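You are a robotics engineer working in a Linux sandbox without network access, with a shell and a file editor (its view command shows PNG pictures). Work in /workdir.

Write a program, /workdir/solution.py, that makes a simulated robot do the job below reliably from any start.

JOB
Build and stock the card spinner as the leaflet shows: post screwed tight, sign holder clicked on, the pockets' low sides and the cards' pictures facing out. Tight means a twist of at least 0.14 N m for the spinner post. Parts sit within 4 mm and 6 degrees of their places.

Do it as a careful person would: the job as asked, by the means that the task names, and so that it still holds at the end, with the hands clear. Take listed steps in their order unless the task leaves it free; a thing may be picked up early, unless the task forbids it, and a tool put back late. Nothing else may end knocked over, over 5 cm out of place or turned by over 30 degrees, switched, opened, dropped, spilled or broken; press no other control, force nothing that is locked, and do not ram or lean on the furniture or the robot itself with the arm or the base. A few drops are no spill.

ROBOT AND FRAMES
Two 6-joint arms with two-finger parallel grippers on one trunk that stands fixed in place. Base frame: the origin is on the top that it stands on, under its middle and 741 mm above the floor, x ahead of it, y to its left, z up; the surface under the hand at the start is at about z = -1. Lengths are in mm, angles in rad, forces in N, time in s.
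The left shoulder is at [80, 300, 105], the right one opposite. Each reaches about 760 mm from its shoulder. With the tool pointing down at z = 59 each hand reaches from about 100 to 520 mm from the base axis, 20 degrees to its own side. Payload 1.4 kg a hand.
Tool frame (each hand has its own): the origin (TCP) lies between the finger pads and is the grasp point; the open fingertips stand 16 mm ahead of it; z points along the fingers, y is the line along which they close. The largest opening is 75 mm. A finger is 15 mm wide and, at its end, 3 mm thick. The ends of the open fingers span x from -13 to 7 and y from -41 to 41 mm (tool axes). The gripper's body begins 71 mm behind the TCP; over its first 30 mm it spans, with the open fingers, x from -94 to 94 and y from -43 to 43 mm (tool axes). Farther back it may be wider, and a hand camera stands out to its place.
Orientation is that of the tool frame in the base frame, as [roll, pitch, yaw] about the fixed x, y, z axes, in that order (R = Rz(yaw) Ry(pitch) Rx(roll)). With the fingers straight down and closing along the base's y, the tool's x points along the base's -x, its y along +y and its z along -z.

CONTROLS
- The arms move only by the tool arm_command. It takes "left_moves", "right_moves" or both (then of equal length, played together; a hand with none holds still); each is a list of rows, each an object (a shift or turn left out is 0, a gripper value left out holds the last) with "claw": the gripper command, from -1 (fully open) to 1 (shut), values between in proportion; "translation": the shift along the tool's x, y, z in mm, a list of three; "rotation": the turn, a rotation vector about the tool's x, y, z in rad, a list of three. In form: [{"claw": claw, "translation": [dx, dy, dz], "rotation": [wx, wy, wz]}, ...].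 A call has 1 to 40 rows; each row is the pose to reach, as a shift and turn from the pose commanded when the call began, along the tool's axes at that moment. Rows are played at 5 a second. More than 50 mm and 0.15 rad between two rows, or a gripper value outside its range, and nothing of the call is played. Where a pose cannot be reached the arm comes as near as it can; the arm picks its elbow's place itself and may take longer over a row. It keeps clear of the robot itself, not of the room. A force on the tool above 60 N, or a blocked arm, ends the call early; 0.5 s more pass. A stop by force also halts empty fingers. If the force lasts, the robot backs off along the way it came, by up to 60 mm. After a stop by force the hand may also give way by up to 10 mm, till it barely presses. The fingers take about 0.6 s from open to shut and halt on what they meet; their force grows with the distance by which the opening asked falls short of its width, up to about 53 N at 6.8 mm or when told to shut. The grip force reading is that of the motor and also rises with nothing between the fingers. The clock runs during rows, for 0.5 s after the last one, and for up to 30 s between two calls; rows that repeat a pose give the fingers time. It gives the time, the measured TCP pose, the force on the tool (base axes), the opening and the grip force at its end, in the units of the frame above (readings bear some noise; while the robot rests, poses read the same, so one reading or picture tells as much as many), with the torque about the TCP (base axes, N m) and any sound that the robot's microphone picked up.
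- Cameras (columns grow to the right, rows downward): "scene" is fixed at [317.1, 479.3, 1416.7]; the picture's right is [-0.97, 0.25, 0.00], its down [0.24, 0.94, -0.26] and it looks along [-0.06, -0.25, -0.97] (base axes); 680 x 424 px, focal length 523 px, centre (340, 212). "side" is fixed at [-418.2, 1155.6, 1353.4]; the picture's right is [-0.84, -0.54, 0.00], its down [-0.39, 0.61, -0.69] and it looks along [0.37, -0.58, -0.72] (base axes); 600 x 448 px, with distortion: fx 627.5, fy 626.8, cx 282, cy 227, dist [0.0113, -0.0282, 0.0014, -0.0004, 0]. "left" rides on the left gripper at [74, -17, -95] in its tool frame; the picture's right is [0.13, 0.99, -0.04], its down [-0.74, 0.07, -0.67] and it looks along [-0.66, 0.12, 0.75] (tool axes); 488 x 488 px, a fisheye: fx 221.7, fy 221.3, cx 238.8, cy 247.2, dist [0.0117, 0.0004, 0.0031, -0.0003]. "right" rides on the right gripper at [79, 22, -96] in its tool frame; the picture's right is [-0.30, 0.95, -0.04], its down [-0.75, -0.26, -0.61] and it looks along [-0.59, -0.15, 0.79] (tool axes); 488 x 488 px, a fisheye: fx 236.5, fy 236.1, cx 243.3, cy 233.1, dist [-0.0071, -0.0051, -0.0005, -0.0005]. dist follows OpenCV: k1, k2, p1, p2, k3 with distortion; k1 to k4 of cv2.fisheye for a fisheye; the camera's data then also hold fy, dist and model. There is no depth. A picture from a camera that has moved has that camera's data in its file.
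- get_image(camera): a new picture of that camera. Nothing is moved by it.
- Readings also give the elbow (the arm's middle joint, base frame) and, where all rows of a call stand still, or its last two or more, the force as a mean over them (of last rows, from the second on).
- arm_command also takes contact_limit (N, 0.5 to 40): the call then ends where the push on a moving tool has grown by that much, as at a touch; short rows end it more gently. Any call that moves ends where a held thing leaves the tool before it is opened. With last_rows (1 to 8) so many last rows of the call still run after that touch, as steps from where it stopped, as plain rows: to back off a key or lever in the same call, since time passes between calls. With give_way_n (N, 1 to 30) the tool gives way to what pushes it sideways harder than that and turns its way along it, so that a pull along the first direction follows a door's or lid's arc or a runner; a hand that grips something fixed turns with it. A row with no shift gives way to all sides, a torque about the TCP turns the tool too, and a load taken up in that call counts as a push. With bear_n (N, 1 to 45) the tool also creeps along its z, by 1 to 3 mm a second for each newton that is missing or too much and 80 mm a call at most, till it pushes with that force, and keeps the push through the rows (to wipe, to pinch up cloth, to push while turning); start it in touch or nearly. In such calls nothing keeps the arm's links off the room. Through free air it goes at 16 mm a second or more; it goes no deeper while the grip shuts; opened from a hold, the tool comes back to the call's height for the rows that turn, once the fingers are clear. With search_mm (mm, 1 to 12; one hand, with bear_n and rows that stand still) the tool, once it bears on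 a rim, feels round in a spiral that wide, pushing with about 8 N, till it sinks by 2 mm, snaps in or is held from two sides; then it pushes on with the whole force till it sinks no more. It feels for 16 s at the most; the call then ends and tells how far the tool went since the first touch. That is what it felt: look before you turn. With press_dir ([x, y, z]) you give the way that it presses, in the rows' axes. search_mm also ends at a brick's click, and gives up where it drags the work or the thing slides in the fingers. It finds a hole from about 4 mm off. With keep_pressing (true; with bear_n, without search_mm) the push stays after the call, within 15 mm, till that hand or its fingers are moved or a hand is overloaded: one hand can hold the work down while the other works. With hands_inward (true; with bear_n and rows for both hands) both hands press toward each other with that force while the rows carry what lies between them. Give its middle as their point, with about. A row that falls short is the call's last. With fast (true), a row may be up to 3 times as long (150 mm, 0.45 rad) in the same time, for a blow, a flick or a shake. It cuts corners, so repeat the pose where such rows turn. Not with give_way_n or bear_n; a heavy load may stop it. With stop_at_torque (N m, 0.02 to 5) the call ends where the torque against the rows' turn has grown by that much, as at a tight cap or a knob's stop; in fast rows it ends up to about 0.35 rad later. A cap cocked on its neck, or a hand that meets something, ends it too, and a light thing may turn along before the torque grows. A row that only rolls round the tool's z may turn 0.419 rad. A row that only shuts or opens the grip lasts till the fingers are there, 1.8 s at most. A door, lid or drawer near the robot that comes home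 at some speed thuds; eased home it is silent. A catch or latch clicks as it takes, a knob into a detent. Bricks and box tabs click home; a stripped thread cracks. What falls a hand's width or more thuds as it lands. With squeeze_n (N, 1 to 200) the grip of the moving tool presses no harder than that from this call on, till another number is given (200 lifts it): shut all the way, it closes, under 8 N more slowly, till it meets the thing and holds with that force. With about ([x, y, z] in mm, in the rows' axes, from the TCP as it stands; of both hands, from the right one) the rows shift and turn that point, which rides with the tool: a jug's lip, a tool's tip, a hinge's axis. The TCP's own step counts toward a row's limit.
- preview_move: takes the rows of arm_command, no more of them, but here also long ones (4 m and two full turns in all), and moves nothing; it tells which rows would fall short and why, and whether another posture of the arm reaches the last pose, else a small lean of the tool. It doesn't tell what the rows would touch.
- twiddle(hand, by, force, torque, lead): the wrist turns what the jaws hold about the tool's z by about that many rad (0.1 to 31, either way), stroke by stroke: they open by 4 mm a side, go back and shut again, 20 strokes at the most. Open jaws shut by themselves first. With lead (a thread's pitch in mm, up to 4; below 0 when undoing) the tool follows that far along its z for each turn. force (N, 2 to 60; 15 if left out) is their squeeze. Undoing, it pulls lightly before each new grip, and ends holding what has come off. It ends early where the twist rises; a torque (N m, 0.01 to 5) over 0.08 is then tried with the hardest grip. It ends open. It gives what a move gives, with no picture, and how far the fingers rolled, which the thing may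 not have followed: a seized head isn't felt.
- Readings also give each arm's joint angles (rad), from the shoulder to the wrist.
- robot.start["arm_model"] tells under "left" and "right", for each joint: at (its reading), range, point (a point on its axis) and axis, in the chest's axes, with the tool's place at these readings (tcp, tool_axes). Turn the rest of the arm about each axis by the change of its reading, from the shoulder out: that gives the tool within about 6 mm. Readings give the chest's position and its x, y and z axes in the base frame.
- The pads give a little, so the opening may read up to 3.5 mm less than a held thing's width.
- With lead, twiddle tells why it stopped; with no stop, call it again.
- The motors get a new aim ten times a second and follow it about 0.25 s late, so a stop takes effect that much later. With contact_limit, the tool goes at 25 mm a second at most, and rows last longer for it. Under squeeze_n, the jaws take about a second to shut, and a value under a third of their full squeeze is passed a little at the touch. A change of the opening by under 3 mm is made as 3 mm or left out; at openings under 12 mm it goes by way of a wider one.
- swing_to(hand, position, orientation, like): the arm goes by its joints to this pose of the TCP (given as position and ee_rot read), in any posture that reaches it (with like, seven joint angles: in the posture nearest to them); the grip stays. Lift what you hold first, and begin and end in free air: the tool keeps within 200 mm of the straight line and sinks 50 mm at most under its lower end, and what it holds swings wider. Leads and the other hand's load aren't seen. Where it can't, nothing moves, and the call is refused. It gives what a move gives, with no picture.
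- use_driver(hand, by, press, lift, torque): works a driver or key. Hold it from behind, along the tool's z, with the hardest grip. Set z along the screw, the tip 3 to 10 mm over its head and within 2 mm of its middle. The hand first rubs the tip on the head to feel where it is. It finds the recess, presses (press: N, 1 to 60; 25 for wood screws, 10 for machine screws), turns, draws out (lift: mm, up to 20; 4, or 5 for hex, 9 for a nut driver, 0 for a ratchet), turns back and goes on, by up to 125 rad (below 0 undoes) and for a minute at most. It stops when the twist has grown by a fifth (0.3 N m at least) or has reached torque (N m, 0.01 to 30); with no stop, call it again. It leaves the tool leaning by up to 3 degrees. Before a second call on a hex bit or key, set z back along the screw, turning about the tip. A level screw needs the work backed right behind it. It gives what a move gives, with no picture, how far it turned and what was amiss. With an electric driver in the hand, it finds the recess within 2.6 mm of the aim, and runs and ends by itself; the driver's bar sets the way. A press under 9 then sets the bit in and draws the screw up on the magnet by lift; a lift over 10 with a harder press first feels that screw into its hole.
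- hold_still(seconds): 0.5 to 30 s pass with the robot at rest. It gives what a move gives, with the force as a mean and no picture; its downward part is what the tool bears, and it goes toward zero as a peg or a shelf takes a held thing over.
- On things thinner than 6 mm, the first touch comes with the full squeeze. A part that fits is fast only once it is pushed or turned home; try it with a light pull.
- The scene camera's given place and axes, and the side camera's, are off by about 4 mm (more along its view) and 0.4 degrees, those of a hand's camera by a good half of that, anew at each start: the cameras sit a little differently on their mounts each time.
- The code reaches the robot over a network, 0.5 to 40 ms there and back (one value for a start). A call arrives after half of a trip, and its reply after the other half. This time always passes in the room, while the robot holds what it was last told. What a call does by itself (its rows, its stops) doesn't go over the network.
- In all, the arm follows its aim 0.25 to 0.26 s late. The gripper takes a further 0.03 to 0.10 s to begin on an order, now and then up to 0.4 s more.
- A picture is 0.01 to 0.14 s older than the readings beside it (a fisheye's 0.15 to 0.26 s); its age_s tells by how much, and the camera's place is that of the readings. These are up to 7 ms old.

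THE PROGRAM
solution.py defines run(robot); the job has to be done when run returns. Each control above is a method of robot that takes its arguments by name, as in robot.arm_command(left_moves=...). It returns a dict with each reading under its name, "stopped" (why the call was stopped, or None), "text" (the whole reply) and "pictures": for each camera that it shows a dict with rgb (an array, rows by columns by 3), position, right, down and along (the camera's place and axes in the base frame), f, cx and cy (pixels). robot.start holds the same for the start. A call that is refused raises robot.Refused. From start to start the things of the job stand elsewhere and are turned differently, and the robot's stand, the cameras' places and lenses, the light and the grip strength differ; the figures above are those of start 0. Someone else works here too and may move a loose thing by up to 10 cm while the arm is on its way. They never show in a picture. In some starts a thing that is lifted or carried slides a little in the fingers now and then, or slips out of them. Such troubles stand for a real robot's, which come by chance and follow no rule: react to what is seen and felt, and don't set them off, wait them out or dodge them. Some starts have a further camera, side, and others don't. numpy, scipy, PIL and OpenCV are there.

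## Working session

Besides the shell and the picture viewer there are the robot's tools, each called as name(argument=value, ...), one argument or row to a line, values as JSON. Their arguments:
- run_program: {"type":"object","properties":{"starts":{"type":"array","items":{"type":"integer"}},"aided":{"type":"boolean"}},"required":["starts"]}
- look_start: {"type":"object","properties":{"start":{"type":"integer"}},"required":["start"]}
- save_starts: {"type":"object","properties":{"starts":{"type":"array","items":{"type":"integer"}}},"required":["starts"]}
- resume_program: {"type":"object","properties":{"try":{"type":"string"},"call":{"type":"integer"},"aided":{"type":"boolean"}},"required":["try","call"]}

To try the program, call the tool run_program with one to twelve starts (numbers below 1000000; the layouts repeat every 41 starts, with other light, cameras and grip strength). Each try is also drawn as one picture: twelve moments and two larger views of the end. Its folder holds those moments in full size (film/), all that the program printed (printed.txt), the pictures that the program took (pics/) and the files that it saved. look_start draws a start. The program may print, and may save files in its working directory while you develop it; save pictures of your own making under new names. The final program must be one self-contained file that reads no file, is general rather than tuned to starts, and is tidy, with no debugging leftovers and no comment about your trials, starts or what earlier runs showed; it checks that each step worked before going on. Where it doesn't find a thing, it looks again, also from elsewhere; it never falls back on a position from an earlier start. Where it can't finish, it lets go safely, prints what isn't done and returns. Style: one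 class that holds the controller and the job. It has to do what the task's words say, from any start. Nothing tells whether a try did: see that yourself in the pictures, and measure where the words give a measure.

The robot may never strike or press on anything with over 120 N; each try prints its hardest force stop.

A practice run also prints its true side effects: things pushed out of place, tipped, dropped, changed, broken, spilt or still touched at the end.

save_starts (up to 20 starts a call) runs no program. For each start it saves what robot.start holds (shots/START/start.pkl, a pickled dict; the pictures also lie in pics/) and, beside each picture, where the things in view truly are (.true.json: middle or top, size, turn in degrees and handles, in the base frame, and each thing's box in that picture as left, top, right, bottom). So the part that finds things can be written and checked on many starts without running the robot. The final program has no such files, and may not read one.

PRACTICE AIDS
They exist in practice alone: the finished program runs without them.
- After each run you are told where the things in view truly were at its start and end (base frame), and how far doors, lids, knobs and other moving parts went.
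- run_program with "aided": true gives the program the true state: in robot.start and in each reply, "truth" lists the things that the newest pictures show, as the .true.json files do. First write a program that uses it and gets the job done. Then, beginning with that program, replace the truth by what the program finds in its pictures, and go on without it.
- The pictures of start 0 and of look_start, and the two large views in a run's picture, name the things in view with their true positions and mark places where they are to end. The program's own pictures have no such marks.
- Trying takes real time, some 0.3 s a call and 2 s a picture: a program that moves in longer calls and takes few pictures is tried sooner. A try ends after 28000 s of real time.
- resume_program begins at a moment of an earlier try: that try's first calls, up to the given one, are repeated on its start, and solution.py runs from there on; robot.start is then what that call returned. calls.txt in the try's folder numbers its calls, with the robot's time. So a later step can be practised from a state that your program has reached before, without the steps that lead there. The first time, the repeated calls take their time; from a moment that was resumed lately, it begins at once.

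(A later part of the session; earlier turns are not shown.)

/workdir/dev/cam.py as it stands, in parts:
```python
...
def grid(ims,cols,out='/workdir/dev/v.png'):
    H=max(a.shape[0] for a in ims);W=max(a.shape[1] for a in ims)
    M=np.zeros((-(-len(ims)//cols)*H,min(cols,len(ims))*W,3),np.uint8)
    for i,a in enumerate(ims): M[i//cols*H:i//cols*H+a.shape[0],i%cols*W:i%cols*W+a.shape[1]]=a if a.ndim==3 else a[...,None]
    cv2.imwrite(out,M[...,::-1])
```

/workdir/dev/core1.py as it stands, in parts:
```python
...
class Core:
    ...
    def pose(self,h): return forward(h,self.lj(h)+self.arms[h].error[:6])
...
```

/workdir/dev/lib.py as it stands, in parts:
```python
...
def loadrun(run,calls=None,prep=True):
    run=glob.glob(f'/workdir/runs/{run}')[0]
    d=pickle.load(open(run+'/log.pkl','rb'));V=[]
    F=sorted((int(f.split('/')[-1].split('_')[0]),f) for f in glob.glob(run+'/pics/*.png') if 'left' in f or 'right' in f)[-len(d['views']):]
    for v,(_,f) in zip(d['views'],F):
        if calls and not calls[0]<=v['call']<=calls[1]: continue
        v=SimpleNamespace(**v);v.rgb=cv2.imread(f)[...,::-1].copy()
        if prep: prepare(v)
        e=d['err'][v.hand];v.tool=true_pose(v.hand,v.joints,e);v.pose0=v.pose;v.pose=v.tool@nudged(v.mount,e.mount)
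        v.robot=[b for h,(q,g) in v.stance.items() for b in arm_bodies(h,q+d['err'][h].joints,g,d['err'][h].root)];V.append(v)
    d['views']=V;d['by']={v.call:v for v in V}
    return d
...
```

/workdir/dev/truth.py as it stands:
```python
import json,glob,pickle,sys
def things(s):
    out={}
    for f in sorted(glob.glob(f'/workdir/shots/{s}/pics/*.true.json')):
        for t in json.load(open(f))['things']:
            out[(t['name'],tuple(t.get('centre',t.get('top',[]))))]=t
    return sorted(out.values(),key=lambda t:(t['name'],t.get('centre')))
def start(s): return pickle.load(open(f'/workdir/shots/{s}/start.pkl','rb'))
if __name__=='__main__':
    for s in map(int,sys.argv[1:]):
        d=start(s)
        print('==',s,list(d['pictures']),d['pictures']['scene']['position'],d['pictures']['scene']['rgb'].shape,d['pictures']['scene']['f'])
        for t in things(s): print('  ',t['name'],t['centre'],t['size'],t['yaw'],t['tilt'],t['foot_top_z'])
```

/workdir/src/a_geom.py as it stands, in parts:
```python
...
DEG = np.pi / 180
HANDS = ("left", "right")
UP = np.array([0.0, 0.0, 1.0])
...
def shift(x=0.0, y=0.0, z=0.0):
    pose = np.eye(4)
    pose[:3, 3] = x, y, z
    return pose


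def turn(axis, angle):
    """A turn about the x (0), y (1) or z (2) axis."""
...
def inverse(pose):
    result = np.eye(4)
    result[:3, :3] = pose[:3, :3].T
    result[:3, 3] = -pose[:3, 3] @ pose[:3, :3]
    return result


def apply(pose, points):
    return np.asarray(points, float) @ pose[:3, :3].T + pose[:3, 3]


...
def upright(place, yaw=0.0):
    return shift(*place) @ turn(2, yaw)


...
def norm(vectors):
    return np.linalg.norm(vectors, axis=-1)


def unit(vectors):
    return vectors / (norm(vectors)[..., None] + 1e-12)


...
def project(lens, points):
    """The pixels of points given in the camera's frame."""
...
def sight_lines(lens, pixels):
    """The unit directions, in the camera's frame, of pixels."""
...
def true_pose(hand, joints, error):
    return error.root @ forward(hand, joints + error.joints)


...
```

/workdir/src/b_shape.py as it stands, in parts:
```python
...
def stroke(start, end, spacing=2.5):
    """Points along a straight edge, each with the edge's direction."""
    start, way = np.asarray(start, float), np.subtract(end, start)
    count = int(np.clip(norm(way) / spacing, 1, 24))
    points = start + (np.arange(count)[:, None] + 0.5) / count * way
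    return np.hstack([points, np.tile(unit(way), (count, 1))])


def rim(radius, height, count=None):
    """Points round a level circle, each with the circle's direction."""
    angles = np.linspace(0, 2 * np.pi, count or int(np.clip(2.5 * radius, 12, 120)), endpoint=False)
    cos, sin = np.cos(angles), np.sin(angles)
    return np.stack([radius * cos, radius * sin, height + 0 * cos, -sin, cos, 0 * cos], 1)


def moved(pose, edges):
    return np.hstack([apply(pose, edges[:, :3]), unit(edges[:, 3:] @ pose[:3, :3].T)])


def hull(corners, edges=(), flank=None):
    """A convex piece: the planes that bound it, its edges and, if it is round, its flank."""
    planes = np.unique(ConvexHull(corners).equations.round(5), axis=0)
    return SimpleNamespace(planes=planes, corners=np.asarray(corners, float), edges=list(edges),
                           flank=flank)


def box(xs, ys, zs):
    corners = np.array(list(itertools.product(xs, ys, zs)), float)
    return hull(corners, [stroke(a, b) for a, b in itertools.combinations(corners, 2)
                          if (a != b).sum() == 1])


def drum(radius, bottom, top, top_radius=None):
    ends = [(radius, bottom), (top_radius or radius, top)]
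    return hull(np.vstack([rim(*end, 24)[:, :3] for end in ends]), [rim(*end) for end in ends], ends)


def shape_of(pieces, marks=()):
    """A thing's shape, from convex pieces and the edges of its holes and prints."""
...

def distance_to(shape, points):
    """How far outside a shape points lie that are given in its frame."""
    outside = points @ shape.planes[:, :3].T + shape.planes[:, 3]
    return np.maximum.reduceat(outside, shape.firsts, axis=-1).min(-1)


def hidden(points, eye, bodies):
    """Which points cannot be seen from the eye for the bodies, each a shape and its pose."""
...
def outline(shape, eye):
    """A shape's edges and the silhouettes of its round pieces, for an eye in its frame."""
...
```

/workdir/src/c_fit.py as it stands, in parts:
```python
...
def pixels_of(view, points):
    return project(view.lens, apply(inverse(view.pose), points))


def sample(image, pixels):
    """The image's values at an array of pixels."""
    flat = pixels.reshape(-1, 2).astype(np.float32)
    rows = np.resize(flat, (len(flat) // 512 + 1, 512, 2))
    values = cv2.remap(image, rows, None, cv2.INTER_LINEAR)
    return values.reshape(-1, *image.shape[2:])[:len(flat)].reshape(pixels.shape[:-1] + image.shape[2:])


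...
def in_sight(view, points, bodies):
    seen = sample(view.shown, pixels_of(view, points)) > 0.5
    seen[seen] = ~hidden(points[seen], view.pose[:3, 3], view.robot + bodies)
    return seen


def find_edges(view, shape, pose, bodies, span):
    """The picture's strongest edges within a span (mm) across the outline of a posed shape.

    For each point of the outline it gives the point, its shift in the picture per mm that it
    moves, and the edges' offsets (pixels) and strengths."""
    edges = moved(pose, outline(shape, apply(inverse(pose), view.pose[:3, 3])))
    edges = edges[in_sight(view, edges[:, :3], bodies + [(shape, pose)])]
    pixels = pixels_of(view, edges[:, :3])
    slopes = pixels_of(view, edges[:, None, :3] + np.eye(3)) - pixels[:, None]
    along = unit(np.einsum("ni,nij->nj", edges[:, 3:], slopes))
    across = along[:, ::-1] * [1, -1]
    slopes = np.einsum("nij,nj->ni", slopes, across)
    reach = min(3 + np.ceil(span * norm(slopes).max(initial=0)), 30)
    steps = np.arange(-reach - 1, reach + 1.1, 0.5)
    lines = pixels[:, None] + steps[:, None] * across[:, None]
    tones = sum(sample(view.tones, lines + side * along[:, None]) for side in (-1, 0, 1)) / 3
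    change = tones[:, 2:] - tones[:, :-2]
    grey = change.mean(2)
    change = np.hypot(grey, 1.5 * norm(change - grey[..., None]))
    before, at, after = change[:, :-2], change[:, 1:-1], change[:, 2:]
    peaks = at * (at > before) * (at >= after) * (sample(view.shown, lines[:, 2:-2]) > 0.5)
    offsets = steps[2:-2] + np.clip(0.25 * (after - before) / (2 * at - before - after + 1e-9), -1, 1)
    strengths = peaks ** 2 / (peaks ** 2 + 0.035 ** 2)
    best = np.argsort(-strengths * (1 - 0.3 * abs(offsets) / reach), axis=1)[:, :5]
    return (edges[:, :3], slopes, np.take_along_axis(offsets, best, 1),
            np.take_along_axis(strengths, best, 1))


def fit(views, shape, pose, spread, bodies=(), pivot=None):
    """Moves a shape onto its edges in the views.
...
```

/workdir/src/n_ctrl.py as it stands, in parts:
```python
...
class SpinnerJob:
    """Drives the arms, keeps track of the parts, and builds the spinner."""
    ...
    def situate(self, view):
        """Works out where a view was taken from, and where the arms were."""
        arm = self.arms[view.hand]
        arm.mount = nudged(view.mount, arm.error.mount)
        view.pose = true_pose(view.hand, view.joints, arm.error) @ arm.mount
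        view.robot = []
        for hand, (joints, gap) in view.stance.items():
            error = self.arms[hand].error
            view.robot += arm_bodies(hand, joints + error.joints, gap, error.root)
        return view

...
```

```bash
cd /workdir && python3 - <<'E'
s=open('src/b_shape.py').read()
s=s.replace('''def distance_to(shape, points):''','''def scaled(shape, size):
    return SimpleNamespace(planes=shape.planes * [1, 1, 1, size], firsts=shape.firsts,
                           flanks=np.multiply(shape.flanks, size), corners=shape.corners * size,
                           middle=shape.middle * size, reach=shape.reach * size,
                           edges=shape.edges * [size, size, size, 1, 1, 1])


def distance_to(shape, points):''')
s=s.replace('''def moved(pose, edges):''','''def frame(xs, ys, height):
    """Points round a level rectangle, each with its side's direction."""
    corners = [(xs[i], ys[j], height) for i, j in ((0, 0), (0, 1), (1, 1), (1, 0))]
    return np.vstack([stroke(corners[i - 1], corners[i]) for i in range(4)])


def moved(pose, edges):''')
open('src/b_shape.py','w').write(s)
s=open('src/c_fit.py').read()
s=s.replace('''    edges = moved(pose, outline(shape, apply(inverse(pose), view.pose[:3, 3])))
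    edges = edges[in_sight(view, edges[:, :3], bodies + [(shape, pose)])]
''','''    edges = distinct_edges(view, shape, pose, bodies)
''')
s=s.replace('''def find_edges(''','''def distinct_edges(view, shape, pose, bodies):
    """The visible outline of a posed shape, less the creases that blur into its silhouette."""
    eye = view.pose[:3, 3]
    edges = moved(pose, outline(shape, apply(inverse(pose), eye)))
    edges = edges[in_sight(view, edges[:, :3], bodies + [(shape, pose)])]
    sights = edges[:, :3] - eye
    across = unit(np.cross(sights, edges[:, 3:]))

    def flanked(by):
        return np.all([hidden(eye + 2 * (sights + side * by * across), eye, [(shape, pose)])
                       for side in (-1, 1)], 0)

    return edges[~flanked(0.3) | flanked(2.2 * norm(sights)[:, None] / view.lens.focal[0])]


def find_edges(''')
s+='''

# ---------------------------------------------------------------------------- finding

def ramp(values, zero, one):
    return np.clip((values - zero) / (one - zero), 0, 1)


def colour_map(view, colour):
    """How well each pixel has a colour, with the hand's own dark grey fingers as the standard."""
    rgb = cv2.GaussianBlur(view.rgb.astype(np.float32), (0, 0), 0.8) + 2
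    tones = np.log(rgb / sample(rgb, view.finger_pixels).mean(0))
    light, red, blue = tones.mean(2), tones[..., 0] - tones[..., 1], tones[..., 2] - tones[..., 1]
    if colour == "pink":
        return ramp(red, 0.18, 0.3) * ramp(blue, 0.03, 0.12)
    if colour == "teal":
        return ramp(red, -0.32, -0.48)
    if colour == "brass":
        return ramp(blue, -0.35, -0.6) * ramp(red, 0.08, 0.22)
    grey = ramp(np.hypot(red, blue - 0.03), 0.15, 0.08)
    return grey * ramp(light, 0.6, 0.95) if colour == "white" else grey


def unhidden(view):
    """Where a view shows the room and not the robot."""
    rows, columns = np.mgrid[2:view.shown.shape[0]:4, 2:view.shown.shape[1]:4]
    far = apply(view.pose, 900 * sight_lines(view.lens, np.c_[columns.ravel(), rows.ravel()]))
    free = np.float32(~hidden(far, view.pose[:3, 3], view.robot)).reshape(rows.shape)
    return view.shown * cv2.resize(cv2.erode(free, np.ones((3, 3))), view.shown.shape[::-1])


def likely_poses(views, kind, floor, bodies, centre, extent):
    """Where the views agree that a kind's cross-section has its colour, the likeliest first."""
    cell, height = 3.0, floor + kind.section
    xs, ys = (np.arange(centre[i] - extent[i], centre[i] + extent[i], cell) for i in (0, 1))
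    points = np.dstack(np.meshgrid(xs, ys, height, indexing="ij"))
    votes, voters = 0.0, 0.5
    for view in views:
        pixels = pixels_of(view, points)
        weight = sample(unhidden(view), pixels) * np.minimum(400 / norm(points - view.pose[:3, 3]), 1) ** 2
        votes, voters = votes + weight * sample(colour_map(view, kind.colour), pixels), voters + weight
    agreement = np.float32(votes / voters) ** 2
    steps = cell * np.arange(-int(kind.shape.reach / cell) - 5, int(kind.shape.reach / cell) + 6)
    around = np.dstack(np.meshgrid(steps, steps, kind.section, indexing="ij"))
    responses = []
    for yaw in kind.yaws:
        distance = distance_to(kind.shape, apply(turn(2, -yaw), around))
        inside, beside = distance < 1.5, (distance > 5) & (distance < 14)
        responses.append(cv2.filter2D(agreement, -1, inside / inside.sum() - beside / beside.sum()))
    response, poses = np.max(responses, 0), []
    while response.max() > 0.04 and len(poses) < 5:
        best = np.unravel_index(response.argmax(), response.shape)
        if all(distance_to(shape, apply(inverse(pose), points[best])) > 4 for shape, pose in bodies):
            yaw = kind.yaws[np.argmax([each[best] for each in responses])]
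            poses.append((response[best], upright(points[best] - kind.section * UP, yaw)))
        response[norm(points - points[best]) < max(0.5 * kind.shape.reach, 20)] = 0
    return poses
'''
open('src/c_fit.py','w').write(s)
s=open('src/n_ctrl.py').read()
s=s.replace('''        view.robot = []
''','''        pads = itertools.product((-20, -15, -10), view.stance[view.hand][1] * np.array([-0.5, 0.5]),
                                 (-25, -30, -35, -40))
        view.finger_pixels = project(view.lens, apply(inverse(arm.mount), list(pads)))
        view.robot = []
''')
open('src/n_ctrl.py','w').write(s)
s=open('dev/lib.py').read()
s=s.replace("[a-m]_","[a-w]_")
a=s.index("        e=d['err'][v.hand]");b=s.index("    d['views']=V")
s=s[:a]+"        v.pose0=v.pose;job.situate(v);v.tool=true_pose(v.hand,v.joints,d['err'][v.hand]);V.append(v)\n"+s[b:]
s=s.replace("V=[]\n    F=","V=[];job=d['job']=fakejob(d)\n    F=")
s+='''
def plog(*a): print(*[round(float(x),2) if isinstance(x,(float,np.floating)) else x for x in a])
def fakejob(d,i=-1):
    job=SpinnerJob(SimpleNamespace(start=d['log'][i][4]))
    for h in HANDS: job.arms[h].error=d['err'][h]
    return job
def alltruth(V): return list({(t['name'],tuple(t['centre'])):t for v in V for t in v.truth or [] if 'centre' in t}.values())
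'''
open('dev/lib.py','w').write(s)
E
cat > src/d_parts.py <<'E'


# ---------------------------------------------------------------------------- the parts

# The kit's measures at size 1; its true size is found from the turntable. Each part's frame lies
# in the middle of its underside. The low side of a pocket and the picture of a card face along x.
COLLAR, SPINDLE, STUD = 20.0, 72.0, 85.0
BEARING, DISC, HUB = 10.0, 15.5, 38.0
SLOT_CIRCLE, SLOT_STEP = 78.1, 72 * DEG
POST_SHOULDER, POST = 107.5, 115.5
HOLDER = 29.2
TAB, POCKET_FLOOR, LOW_WALL, HIGH_WALL = 11.0, 3.3, 33.0, 63.0
CARD = 119.5
RACK, RACK_STEP, POCKET_ROW, CARD_ROW = 17.0, 46.6, 54.8, -58.5


def kit(size):
    """The kinds of parts: their shapes, and by what colour, section and turns they are found."""
    slots = [moved(turn(2, i * SLOT_STEP) @ shift(SLOT_CIRCLE), frame((-5.2, 5.2), (-21, 21), DISC))
             for i in range(5)]
    ovals = [moved(shift(x, 0, 42) @ np.diag([1, 37, 21, 1]) @ turn(1, np.pi / 2), rim(1, 0, 60))
             for x in (-1.7, 1.7)]
    shapes = {
        "foot": shape_of([drum(65.2, 0, 8.2), drum(23.3, 13.7, COLLAR, 19.1), drum(6.7, COLLAR, SPINDLE),
                          drum(2.3, SPINDLE, STUD), hull(drum(64, 8, 13.5, 23).corners)]),
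        "bearing": shape_of([drum(19.1, 0, BEARING)], [rim(7.6, BEARING - 1)]),
        "turntable": shape_of([drum(100.4, 0, DISC), drum(18.6, DISC, HUB - 0.4)],
                              slots + [rim(6.8, HUB - 0.4)]),
        "post": shape_of([drum(11.3, 0, 3), drum(11.3, 3, 7, 7.5), drum(7.5, 7, POST_SHOULDER),
                          drum(5.8, POST_SHOULDER, POST)]),
        "holder": shape_of([drum(13.3, 0, 25), drum(13.3, 25, HOLDER, 12)], [rim(4.5, HOLDER - 1.5)]),
        "sign": shape_of([hull(np.vstack(ovals)[::2, :3], ovals), drum(4, 0, 24)]),
        "pocket": shape_of([box((-6.3, -3.1), (-48.3, 48.3), (0, HIGH_WALL)),
                            box((-3.1, 6.3), (-48.3, 48.3), (0, LOW_WALL)),
                            box((-3.3, 3.3), (-19, 19), (-TAB, 0))]),
        "card": shape_of([box((-1.5, 1.5), (-43.7, 43.7), (0, CARD))]),
        "pocket row": shape_of([box((RACK_STEP * i - 5, RACK_STEP * i + 5), (-48.3, 48.3),
                                    (RACK, RACK + HIGH_WALL)) for i in range(-2, 3)]),
        "rack": shape_of([box((-116.5, 116.5), (-116.5, 116.5), (0, RACK))]),
    }
    any_way, one_way = np.arange(-90, 90, 6) * DEG, np.zeros(1)
    looks = {"foot": ("white", 7, one_way), "bearing": ("steel", 9, one_way),
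             "turntable": ("pink", 30, one_way), "post": ("brass", 75, one_way),
             "holder": ("pink", 18, one_way), "sign": ("white", 42, any_way),
             "pocket": ("teal", 25, any_way), "card": ("white", 90, any_way),
             "pocket row": ("teal", 68, any_way), "rack": (None, 0, any_way)}
    masses = {"turntable": 0.25, "post": 0.12, "bearing": 0.05, "pocket": 0.04}
    return {name: SimpleNamespace(name=name, shape=scaled(shapes[name], size), colour=colour,
                                  section=section * size, yaws=yaws, mass=masses.get(name, 0.01))
            for name, (colour, section, yaws) in looks.items()}
E
cd dev && cat > t12.py <<'E'
from lib import *
NM={'foot':'spinner foot','bearing':'thrust bearing','turntable':'spinner turntable','post':'spinner post','holder':'sign holder','sign':'oval sign','pocket row':'card pocket'}
K0=kit(1)
for s in (0,1,6,10,15,17,34,36):
    V=loadrun(f'009_start{s}')['views'];T=alltruth(V)
    k=[t for t in T if t['name']==NM['turntable']][0]['size'][0]/201;K=kit(k);z0=[t for t in T if t['name']=='card pocket'][0]['foot_top_z'][0]-6-3;print('==',s,k,z0)
    for n,tn in NM.items():
        t=[t for t in T if t['name']==tn];c=np.mean([u['centre'] for u in t],0);t0=time.time()
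        P=likely_poses(V,K[n],z0+(0 if n in('foot','pocket row') else 7),[],(300,0),(330,800));out=[]
        for r,p in P:
            if r<.3*P[0][0]: break
            ok=norm(p[:2,3]-c[:2])<20
            f=fit(V,K[n].shape,p,[3,3,4,0,0,.4 if n=='turntable' else .08*(len(K[n].yaws)>1),0]);out.append(('*' if ok else '')+f'{r:.2f}/{f.share:.2f}'+(str((f.pose[:3,3]-[*c[:2],t[0]['foot_top_z'][0]]).round()) if ok else ''))
        print('  ',n,*out,round(time.time()-t0,1))
E
time python3 t12.py
```

```text
== 0 1.0 -4.0
   foot *0.53/0.51[ 0. -3. -4.] 0.51/0.16 0.49/0.14 0.46/0.08 0.40/0.13 1.7
   bearing 0.53/0.28 *0.51/0.61[-0. -0. -6.] 0.40/0.21 0.40/0.25 0.39/0.21 1.1
   turntable *0.56/0.35[ 1. -2. -5.] 0.26/0.14 1.0
   post *0.53/0.63[ 1. -2. -5.] 0.6
   holder *0.56/0.55[ 0. -0. -6.] 0.53/0.28 0.7
   sign *0.48/0.55[ 1. -2. -4.] 0.38/0.17 0.37/0.20 0.34/0.23 0.33/0.17 1.2
   pocket row *0.45/0.38[ -2.  -5. -11.] 0.29/0.28 0.25/0.25 0.25/0.17 0.22/0.15 2.5
== 1 0.9850746268656716 -7.0
   foot *0.55/0.50[-2. -2. -1.] 0.54/0.17 0.50/0.14 0.49/0.17 0.49/0.17 1.7
   bearing *0.51/0.62[-3. -2. -2.] 0.49/0.28 0.42/0.24 0.39/0.23 0.38/0.20 1.0
   turntable *0.61/0.39[-1. -2. -4.] 0.24/0.14 1.0
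   post *0.50/0.57[-1. -2. -4.] 0.6
   holder *0.62/0.51[-2. -1. -5.] 0.50/0.32 0.38/0.37 0.21/0.25 0.9
   sign *0.42/0.50[-1. -2. -4.] 0.37/0.19 0.36/0.23 0.36/0.21 0.36/0.18 1.2
   pocket row *0.51/0.40[-2. -1. -8.] 0.31/0.27 0.31/0.28 0.24/0.18 0.24/0.17 2.5
== 6 0.9203980099502488 -12.0
   foot 0.57/0.15 0.52/0.16 *0.52/0.51[-3.  3. -1.] 0.48/0.51 0.47/0.16 1.5
   bearing 0.53/0.26 0.41/0.26 0.40/0.19 0.40/0.18 0.40/0.19 1.1
   turntable 0.49/0.17 *0.41/0.49[-4.  2. -0.] 0.9
   post *0.49/0.49[-3.  4. -3.] 0.18/0.33 0.7
   holder *0.69/0.44[-4.  4. -2.] 0.27/0.36 0.23/0.36 0.8
   sign 0.37/0.25 0.36/0.18 0.35/0.19 0.34/0.21 0.33/0.15 1.3
   pocket row *0.38/0.40[-2.  2. -9.] 0.23/0.28 0.22/0.28 0.20/0.19 0.20/0.20 2.4
== 10 0.9601990049751243 -3.0
   foot 0.55/0.06 *0.54/0.52[-3.  2. -2.] 0.51/0.19 0.48/0.16 0.46/0.12 1.8
   bearing *0.49/0.64[-3.  1. -1.] 0.40/0.23 0.35/0.24 0.34/0.24 0.34/0.22 1.1
   turntable *0.68/0.35[-4.  0. -1.] 0.33/0.15 1.1
   post *0.54/0.57[-2.  0. -3.] 0.6
   holder 0.67/0.35 *0.63/0.53[-3.  0. -1.] 0.7
   sign *0.42/0.53[-2.  1. -3.] 0.34/0.25 0.31/0.27 0.31/0.18 0.30/0.31 1.3
   pocket row *0.36/0.36[ -3.   1. -10.] 0.26/0.27 0.19/0.22 0.18/0.26 0.17/0.22 2.5
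== 15 0.8955223880597015 -13.0
   foot *0.52/0.48[-3. -5. -0.] *0.48/0.47[-3. -5. -0.] 0.44/0.11 0.44/0.10 0.42/0.18 1.7
   bearing 0.44/0.25 0.38/0.23 0.37/0.24 0.36/0.25 *0.36/0.71[-4. -2. -2.] 1.1
   turntable *0.84/0.52[-3. -2. -2.] 0.42/0.14 1.0
   post *0.65/0.59[-2. -2. -2.] 0.33/0.17 0.21/0.18 0.9
   holder 0.82/0.27 *0.75/0.59[-3. -2. -1.] 0.7
   sign *0.56/0.52[-2. -1. -2.] 0.40/0.32 0.39/0.52 0.38/0.24 0.35/0.26 1.2
   pocket row *0.31/0.36[-3.  2. -9.] 0.20/0.25 0.18/0.22 0.18/0.43 0.16/0.27 1.8
== 17 0.9751243781094527 -11.0
   foot *0.47/0.39[-2.  6.  1.] 0.41/0.10 0.41/0.13 0.36/0.12 0.34/0.08 1.5
   bearing *0.51/0.51[-3.  4.  0.] 0.47/0.18 0.35/0.17 0.34/0.20 0.32/0.18 1.1
   turntable *0.77/0.46[-3.  3. -0.] 0.31/0.11 1.1
   post *0.50/0.41[-3.  6. -0.] 0.6
   holder 0.77/0.25 *0.53/0.44[-2.  5.  1.] 0.7
   sign *0.47/0.36[-2.  5. -4.] 0.35/0.14 0.31/0.14 0.30/0.24 0.28/0.29 1.2
   pocket row 0.33/0.29 0.22/0.15 0.20/0.27 0.20/0.21 0.19/0.16 2.0
== 34 0.9154228855721394 -9.0
numpy/_core/fromnumeric.py:3860: RuntimeWarning: Mean of empty slice.
  return _methods._mean(a, axis=axis, dtype=dtype,
numpy/_core/_methods.py:144: RuntimeWarning: invalid value encountered in scalar divide
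  ret = ret.dtype.type(ret / rcount)
Traceback (most recent call last):
  File "/workdir/dev/t12.py", line 12, in <module>
    ok=norm(p[:2,3]-c[:2])<20
                    ~^^^^
IndexError: invalid index to scalar variable.

real	0m55.583s
user	1m23.453s
sys	0m1.386s
```

```bash
cd /workdir && python3 - <<'E'
s=open('src/c_fit.py').read()
a=s.index('def likely_poses')
s=s[:a]+'''def colour_agreement(views, colour, points):
    """How far the views agree that points have a colour."""
    votes, voters = 0.0, 0.4
    for view in views:
        pixels = pixels_of(view, points)
        weight = sample(unhidden(view), pixels) * np.minimum(400 / norm(points - view.pose[:3, 3]), 1) ** 2
        votes, voters = votes + weight * sample(colour_map(view, colour), pixels), voters + weight
    return np.float32(votes / voters)


def likely_poses(views, kind, bodies, centre, extent):
    """Where a kind's cross-section has its colour and the space around has not, likeliest first."""
    cell, section = 3.0, kind.section
    xs, ys = (np.arange(centre[i] - extent[i], centre[i] + extent[i], cell) for i in (0, 1))
    points = np.dstack(np.meshgrid(xs, ys, centre[2] + section.middle[2], indexing="ij"))
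    level, above = (colour_agreement(views, kind.colour, points + rise * UP) ** 2 for rise in (0, 70))
    steps = cell * np.arange(-int(section.reach / cell) - 6, int(section.reach / cell) + 7)
    around = np.dstack(np.meshgrid(steps, steps, section.middle[2], indexing="ij"))

    def mean_over(image, region):
        return cv2.filter2D(image, -1, region / region.sum())

    responses = []
    for yaw in kind.yaws:
        local = apply(turn(2, -yaw), around)
        distance = distance_to(section, local)
        sides = [(abs(distance - 12) < 5) & (side * local[..., i] > 0) for i in (0, 1) for side in (-1, 1)]
        outside = np.max([mean_over(level, side) for side in sides] + [mean_over(above, distance < 2)], 0)
        responses.append(mean_over(level, distance < 2) - outside)
    response, poses = np.max(responses, 0), []
    least = max(0.25 * response.max(), 0.03)
    while response.max() > least and len(poses) < 8:
        best = np.unravel_index(response.argmax(), response.shape)
        if all(distance_to(shape, apply(inverse(pose), points[best])) > 4 for shape, pose in bodies):
            yaw = kind.yaws[np.argmax([each[best] for each in responses])]
            poses.append(upright(np.r_[points[best][:2], centre[2]], yaw))
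            likely_poses.r = getattr(likely_poses, 'r', [])[:len(poses) - 1] + [response[best]]  #D
        response[norm(points - points[best]) < max(0.3 * section.reach, 20)] = 0
    return poses
'''
s=s.replace('''    rows, columns = np.mgrid[2:view.shown.shape[0]:4, 2:view.shown.shape[1]:4]
    far = apply(view.pose, 900 * sight_lines(view.lens, np.c_[columns.ravel(), rows.ravel()]))
    free = np.float32(~hidden(far, view.pose[:3, 3], view.robot)).reshape(rows.shape)
    return view.shown * cv2.resize(cv2.erode(free, np.ones((3, 3))), view.shown.shape[::-1])
''','''    if not hasattr(view, "room"):
        rows, columns = np.mgrid[2:view.shown.shape[0]:4, 2:view.shown.shape[1]:4]
        far = apply(view.pose, 900 * sight_lines(view.lens, np.c_[columns.ravel(), rows.ravel()]))
        free = np.float32(~hidden(far, view.pose[:3, 3], view.robot)).reshape(rows.shape)
        view.room = view.shown * cv2.resize(cv2.erode(free, np.ones((3, 3))), view.shown.shape[::-1])
    return view.room
''')
open('src/c_fit.py','w').write(s)
s=open('src/d_parts.py').read()
a=s.index('        "pocket row": shape_of')
s=s[:a]+'''        "rack": shape_of([rack]),
        "full rack": shape_of([rack] + [box((x - 5, x + 5), (-48.3, 48.3), (RACK, RACK + HIGH_WALL))
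                                        for x in RACK_PLACES]
                              + [hull(box((x - 2, x + 2), (CARD_ROW - 44, CARD_ROW + 44),
                                          (RACK, RACK + CARD)).corners) for x in RACK_PLACES]),
    }
    any_way, one_way, two_ways = np.arange(-90, 90, 6) * DEG, [0.0], [0.0, np.pi]
    # The colour, the section that has it, the yaws of that section, the turns that leave the
    # section alike, and the mass (kg).
    traits = {
        "foot": ("white", drum(62, 5, 9), one_way, one_way, 0.8),
        "bearing": ("steel", drum(17, 8, 10), one_way, one_way, 0.05),
        "turntable": ("pink", drum(17, 28, 32), one_way, np.arange(4) * SLOT_STEP / 4, 0.25),
        "post": ("brass", drum(6, 73, 77), one_way, one_way, 0.12),
        "holder": ("pink", drum(12, 16, 20), one_way, one_way, 0.01),
        "sign": ("white", box((-1, 1), (-32, 32), (40, 44)), any_way, one_way, 0.01),
        "pocket": ("teal", box((-4, 4), (-46, 46), (23, 27)), any_way, two_ways, 0.04),
        "card": ("white", box((-1, 1), (-41, 41), (88, 92)), any_way, one_way, 0.01),
        "rack": (None, rack, any_way, one_way, 0.5),
        "full rack": ("teal", box((-95, 95), (-46, 46), (58, 62)), any_way, two_ways, 0.8),
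    }
    return {name: SimpleNamespace(name=name, shape=scaled(shapes[name], size), colour=colour,
                                  section=scaled(shape_of([section]), size), yaws=yaws, turns=turns,
                                  mass=mass)
            for name, (colour, section, yaws, turns, mass) in traits.items()}
'''
s=s.replace("RACK, RACK_STEP, POCKET_ROW, CARD_ROW = 17.0, 46.6, 54.8, -58.5","RACK, RACK_PLACES, CARD_ROW = 17.0, 46.6 * np.arange(-2, 3), -113.3")
s=s.replace("    shapes = {\n","    rack = box((-116.5, 116.5), (-171.3, 61.7), (0, RACK))\n    shapes = {\n")
open('src/d_parts.py','w').write(s)
E
cd dev && cat > t12.py <<'E'
from lib import *
import truth
NM={'foot':'spinner foot','bearing':'thrust bearing','turntable':'spinner turntable','post':'spinner post','holder':'sign holder','sign':'oval sign','full rack':'card pocket'}
for s in map(int,sys.argv[1:]):
    V=loadrun(f'009_start{s}')['views'];T=alltruth(V+[SimpleNamespace(truth=truth.things(s))])
    k=[t for t in T if t['name']==NM['turntable']][0]['size'][0]/201;K=kit(k);z0=[t for t in T if t['name']=='card pocket'][0]['foot_top_z'][0]-6-3;print('==',s)
    for n,tn in NM.items():
        t=[t for t in T if t['name']==tn];c=np.mean([u['centre'] for u in t],0) if t else np.zeros(3);t0=time.time()
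        P=likely_poses(V,K[n],[],(300,0,z0+(0 if n in('foot','full rack') else 7)),(330,800));out=[]
        for r,p in zip(likely_poses.r,P):
            f=max((fit(V,K[n].shape,p@turn(2,a),[8,8,3,0,0,.06,0] if 'rack' in n else [3,3,4,0,0,.08*(len(K[n].yaws)+len(K[n].turns)>2),0]) for a in K[n].turns),key=lambda f:f.share)
            ok=norm(f.pose[:2,3]-c[:2])<9
            out.append(('*' if ok else '')+f'{r*100:.0f}/{f.share*100:.0f}')
        print('  ',n,*out,round(time.time()-t0,1))
E
export OMP_NUM_THREADS=1 OPENBLAS_NUM_THREADS=1; (python3 t12.py 0 1 6 10 > a.txt & python3 t12.py 15 17 34 36 >b.txt; wait; cat a.txt b.txt)
```

```text
== 0
   foot *65/51 *20/51 19/15 18/15 *17/47 2.2
   bearing *54/61 31/21 26/25 24/28 24/21 24/20 22/30 20/23 1.6
   turntable *64/54 29/17 2.6
   post *63/63 0.7
   holder *58/55 55/28 0.8
   sign *51/55 36/21 36/20 35/22 34/21 29/17 28/18 28/31 2.2
   full rack 28/31 23/26 *23/41 19/12 18/14 17/33 16/26 13/27 9.6
== 1
   foot *66/50 *23/50 *20/50 20/15 18/17 2.0
   bearing *57/62 29/24 26/19 26/22 23/24 22/28 21/20 19/21 1.6
   turntable *67/61 27/15 2.7
   post *55/57 15/24 0.9
   holder *61/51 46/36 17/21 16/37 1.1
   sign *48/50 37/20 34/16 34/23 33/21 33/18 28/20 28/21 2.2
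   full rack 25/34 *24/42 22/29 18/16 18/12 17/34 15/23 13/27 10.5
== 6
   foot *63/51 *22/51 21/13 *19/51 17/16 17/16 2.2
   bearing 42/25 *41/54 31/19 30/21 25/27 23/20 22/25 22/19 1.6
   turntable 52/19 *34/49 *14/49 *14/49 3.8
   post *52/49 21/34 *19/49 1.0
   holder *74/44 23/37 0.7
   sign 36/15 32/19 32/19 31/19 30/31 29/18 28/16 26/25 2.2
   full rack *15/44 14/35 11/36 11/30 9/12 9/16 9/25 8/30 9.7
== 10
   foot *61/52 19/15 *18/52 *16/52 *16/52 2.1
   bearing *53/64 38/23 26/23 24/21 23/33 21/32 20/26 19/25 1.5
   turntable *75/53 40/15 2.7
   post *63/57 0.7
   holder 69/35 *63/53 0.8
   sign 37/22 33/18 *32/52 30/27 29/29 28/26 26/22 25/29 2.2
   full rack 27/32 *25/38 24/27 20/18 20/21 18/17 16/23 14/19 9.8
== 15
   foot *67/48 *23/48 *21/47 1.5
   bearing 44/26 *40/71 37/22 28/24 20/25 19/25 18/26 18/25 1.5
   turntable *88/63 47/15 2.7
   post *67/59 32/19 18/18 1.1
   holder 83/27 *77/59 0.8
   sign *61/52 35/27 35/34 34/31 30/13 29/32 28/27 27/33 2.3
   full rack 14/28 13/35 13/23 11/17 10/41 10/19 9/23 9/21 6.1
== 17
   foot *57/39 *18/39 *15/39 1.4
   bearing *42/51 34/19 24/16 22/19 20/15 18/20 18/15 17/16 1.6
   turntable *83/46 34/11 2.7
   post *57/41 0.7
   holder 77/25 *53/44 0.8
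   sign *53/36 33/15 27/24 26/15 23/12 23/13 23/29 21/16 2.2
   full rack 13/19 13/20 12/18 12/33 10/14 *10/35 8/24 8/32 5.7
== 34
   foot 68/57 18/57 18/57 17/57 17/57 2.1
   bearing *40/39 33/22 25/22 24/31 24/21 23/28 21/19 19/20 1.7
   turntable *76/70 37/16 2.8
   post *64/66 0.8
   holder *77/56 65/41 0.9
   sign 39/28 33/22 32/15 32/28 30/20 29/28 28/26 *27/48 2.3
   full rack 26/33 *26/42 23/28 20/21 19/11 18/22 16/36 14/13 9.2
== 36
   foot *54/46 *19/46 17/15 15/19 1.7
   bearing *38/63 36/26 33/25 26/23 23/20 20/18 19/19 18/19 1.6
   turntable 50/22 *41/51 20/38 *20/51 3.5
   post *34/59 25/28 *23/57 14/34 1.2
   holder *54/50 35/33 19/38 18/22 *17/32 17/34 1.3
   sign 35/46 34/19 33/22 31/15 30/24 29/17 28/23 27/43 2.3
   full rack *18/49 17/38 14/40 14/31 11/33 10/17 10/16 10/27 8.9
```

```bash
cd /workdir/dev && cat > t13.py <<'E'
from lib import *
import truth
A=[];B=[];C=[]
for s in (0,6,15,17,34,36):
    V=loadrun(f'009_start{s}')['views'];T=truth.things(s)
    c=np.mean([t['centre'] for t in T if t['name']=='card pocket'],0)
    P=lambda c,z,r,st:np.dstack(np.meshgrid(c[0]+np.arange(r,-r,-st),c[1]+np.arange(r,-r,-st),z,indexing='ij'))
    im=lambda a:np.uint8(np.clip(a,0,1)*255)
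    A.append(im(colour_agreement(V,'teal',P(c,c[2]+24,180,1.5))**2))
    c=[t['centre'] for t in T if t['name']=='oval sign'][0]
    B.append(im(np.dstack([colour_agreement(V,k,P(c,c[2]+7,180,1.5))**e for k,e in(('pink',.5),('white',2),('white',2))])))
grid(A+B,6)
E
python3 t13.py
```

```text
(no output)
```

View /workdir/dev/v.png

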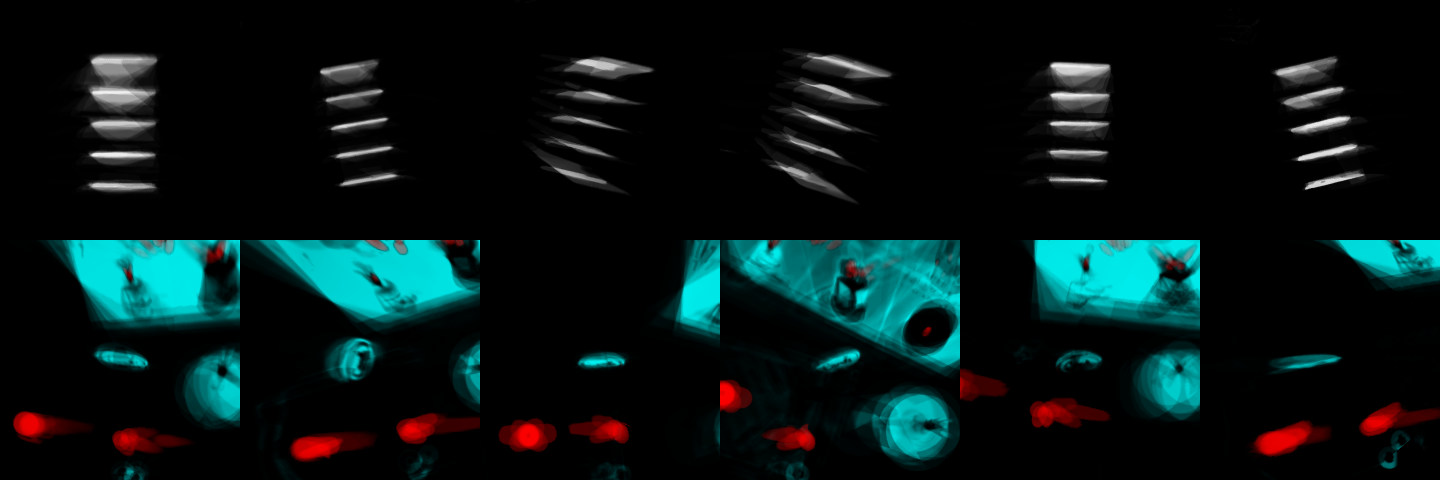

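```bash
cd /workdir && python3 - <<'E'
s=open('src/c_fit.py').read()
s=s.replace('''    level, above = (colour_agreement(views, kind.colour, points + rise * UP) ** 2 for rise in (0, 70))
    steps = cell * np.arange(-int(section.reach / cell) - 6, int(section.reach / cell) + 7)
''','''    agreement = colour_agreement(views, kind.colour, points) ** 2
    steps = cell * np.arange(-int(section.reach / cell) - 10, int(section.reach / cell) + 11)
''')
s=s.replace('''    def mean_over(image, region):
        return cv2.filter2D(image, -1, region / region.sum())''','''    def mean_over(region):
        return cv2.filter2D(agreement, -1, region / region.sum())''')
s=s.replace('''        sides = [(abs(distance - 12) < 5) & (side * local[..., i] > 0) for i in (0, 1) for side in (-1, 1)]
        outside = np.max([mean_over(level, side) for side in sides] + [mean_over(above, distance < 2)], 0)
        responses.append(mean_over(level, distance < 2) - outside)
''','''        sides = [mean_over((abs(distance - 22) < 6) & (side * local[..., i] > 0))
                 for i in (0, 1) for side in (-1, 1)]
        responses.append(mean_over(distance < 2) - np.max(sides, 0) - 0.5 * np.mean(sides, 0))
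''')
s=s.replace('''    return grey * ramp(light, 0.6, 0.95) if colour == "white" else grey
''','''    grey = grey * ramp(light, 0.5, 0.85) if colour == "white" else grey
    return cv2.morphologyEx(grey, cv2.MORPH_CLOSE, np.ones((5, 5)))
''')
s=s.replace("max(0.25 * response.max(), 0.03)","max(0.4 * response.max(), 0.03)")
open('src/c_fit.py','w').write(s)
s=open('src/d_parts.py').read()
import re
s=s.replace('box((-95, 95), (-46, 46), (58, 62)), any_way, two_ways, 0.8)','[box((x - 3, x + 3), (-46, 46), (62, 66)) for x in RACK_PLACES],\n                      any_way, two_ways, 0.8)')
s=re.sub(r'(\("\w+"|\(None), (drum\([^)]*\)|box\(\([^)]*\), \([^)]*\), \([^)]*\)\)|rack), ',r'\1, [\2], ',s)
s=s.replace("shape_of([section])","shape_of(section)")
open('src/d_parts.py','w').write(s)
E
cd dev; export OMP_NUM_THREADS=1 OPENBLAS_NUM_THREADS=1; sed -i 's/\[8,8,3,0,0,.06,0\]/[4,4,3,0,0,.05,0]/' t12.py; (python3 t12.py 0 1 6 10 > a.txt & python3 t12.py 15 17 34 36 >b.txt; wait; cat a.txt b.txt | grep -v -E "post|holder|turnt")
```

```text
== 0
   foot *88/51 *51/27 *45/51 *45/51 *40/30 1.9
   bearing *63/61 43/28 40/21 0.7
   sign *70/55 48/31 42/28 32/26 32/21 1.6
   full rack *61/41 51/31 47/33 34/27 33/20 33/26 26/21 9.1
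== 1
   foot *89/50 *54/50 *46/50 *43/50 *38/50 2.3
   bearing *60/62 37/19 36/23 0.8
   sign *72/50 50/31 45/28 40/30 30/30 2.0
   full rack *66/42 54/34 48/34 39/29 38/27 36/22 29/19 27/24 11.3
== 6
   foot *82/51 *45/51 *40/51 1.4
   bearing *51/54 44/26 40/28 33/22 24/27 23/28 1.3
   sign *47/49 30/23 27/16 25/16 25/19 24/17 24/14 22/24 2.5
   full rack *49/44 39/35 37/36 29/30 29/30 27/21 22/26 21/20 10.2
== 10
   foot *79/52 *45/52 *36/52 *36/52 1.9
   bearing *53/64 48/23 0.7
   sign *62/53 *39/35 35/18 31/28 30/29 28/26 2.2
   full rack *49/38 41/32 32/28 27/32 25/24 23/23 20/27 8.7
== 15
   foot *85/48 *48/48 *44/48 *36/48 1.5
   bearing *44/71 43/25 38/22 33/26 20/24 19/24 1.1
   sign *89/52 56/31 55/34 54/32 46/28 45/34 38/27 1.9
   full rack *41/45 34/36 31/41 27/30 25/26 23/24 *22/45 22/32 6.1
== 17
   foot *80/39 *51/39 *44/38 *38/39 *35/19 1.9
   bearing *57/51 42/18 33/18 25/16 1.0
   sign *71/36 42/26 41/25 36/14 1.9
   full rack *44/35 38/22 33/26 32/21 30/18 26/28 *25/31 24/27 6.7
== 34
   foot 93/57 52/57 48/57 44/57 40/57 2.3
   bearing 45/23 *42/39 42/35 28/21 24/29 1.1
   sign *49/48 31/27 30/27 28/30 28/30 26/15 21/22 20/27 2.5
   full rack *63/41 52/33 40/28 39/36 33/25 30/30 29/27 27/22 9.7
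== 36
   foot *78/46 *52/46 *41/46 36/19 31/23 1.9
   bearing *46/63 42/26 38/25 0.8
   sign 51/45 *47/53 37/33 32/23 29/13 27/29 26/41 24/25 2.3
   full rack *62/49 50/38 48/40 39/33 35/31 33/25 31/29 28/22 9.1
```

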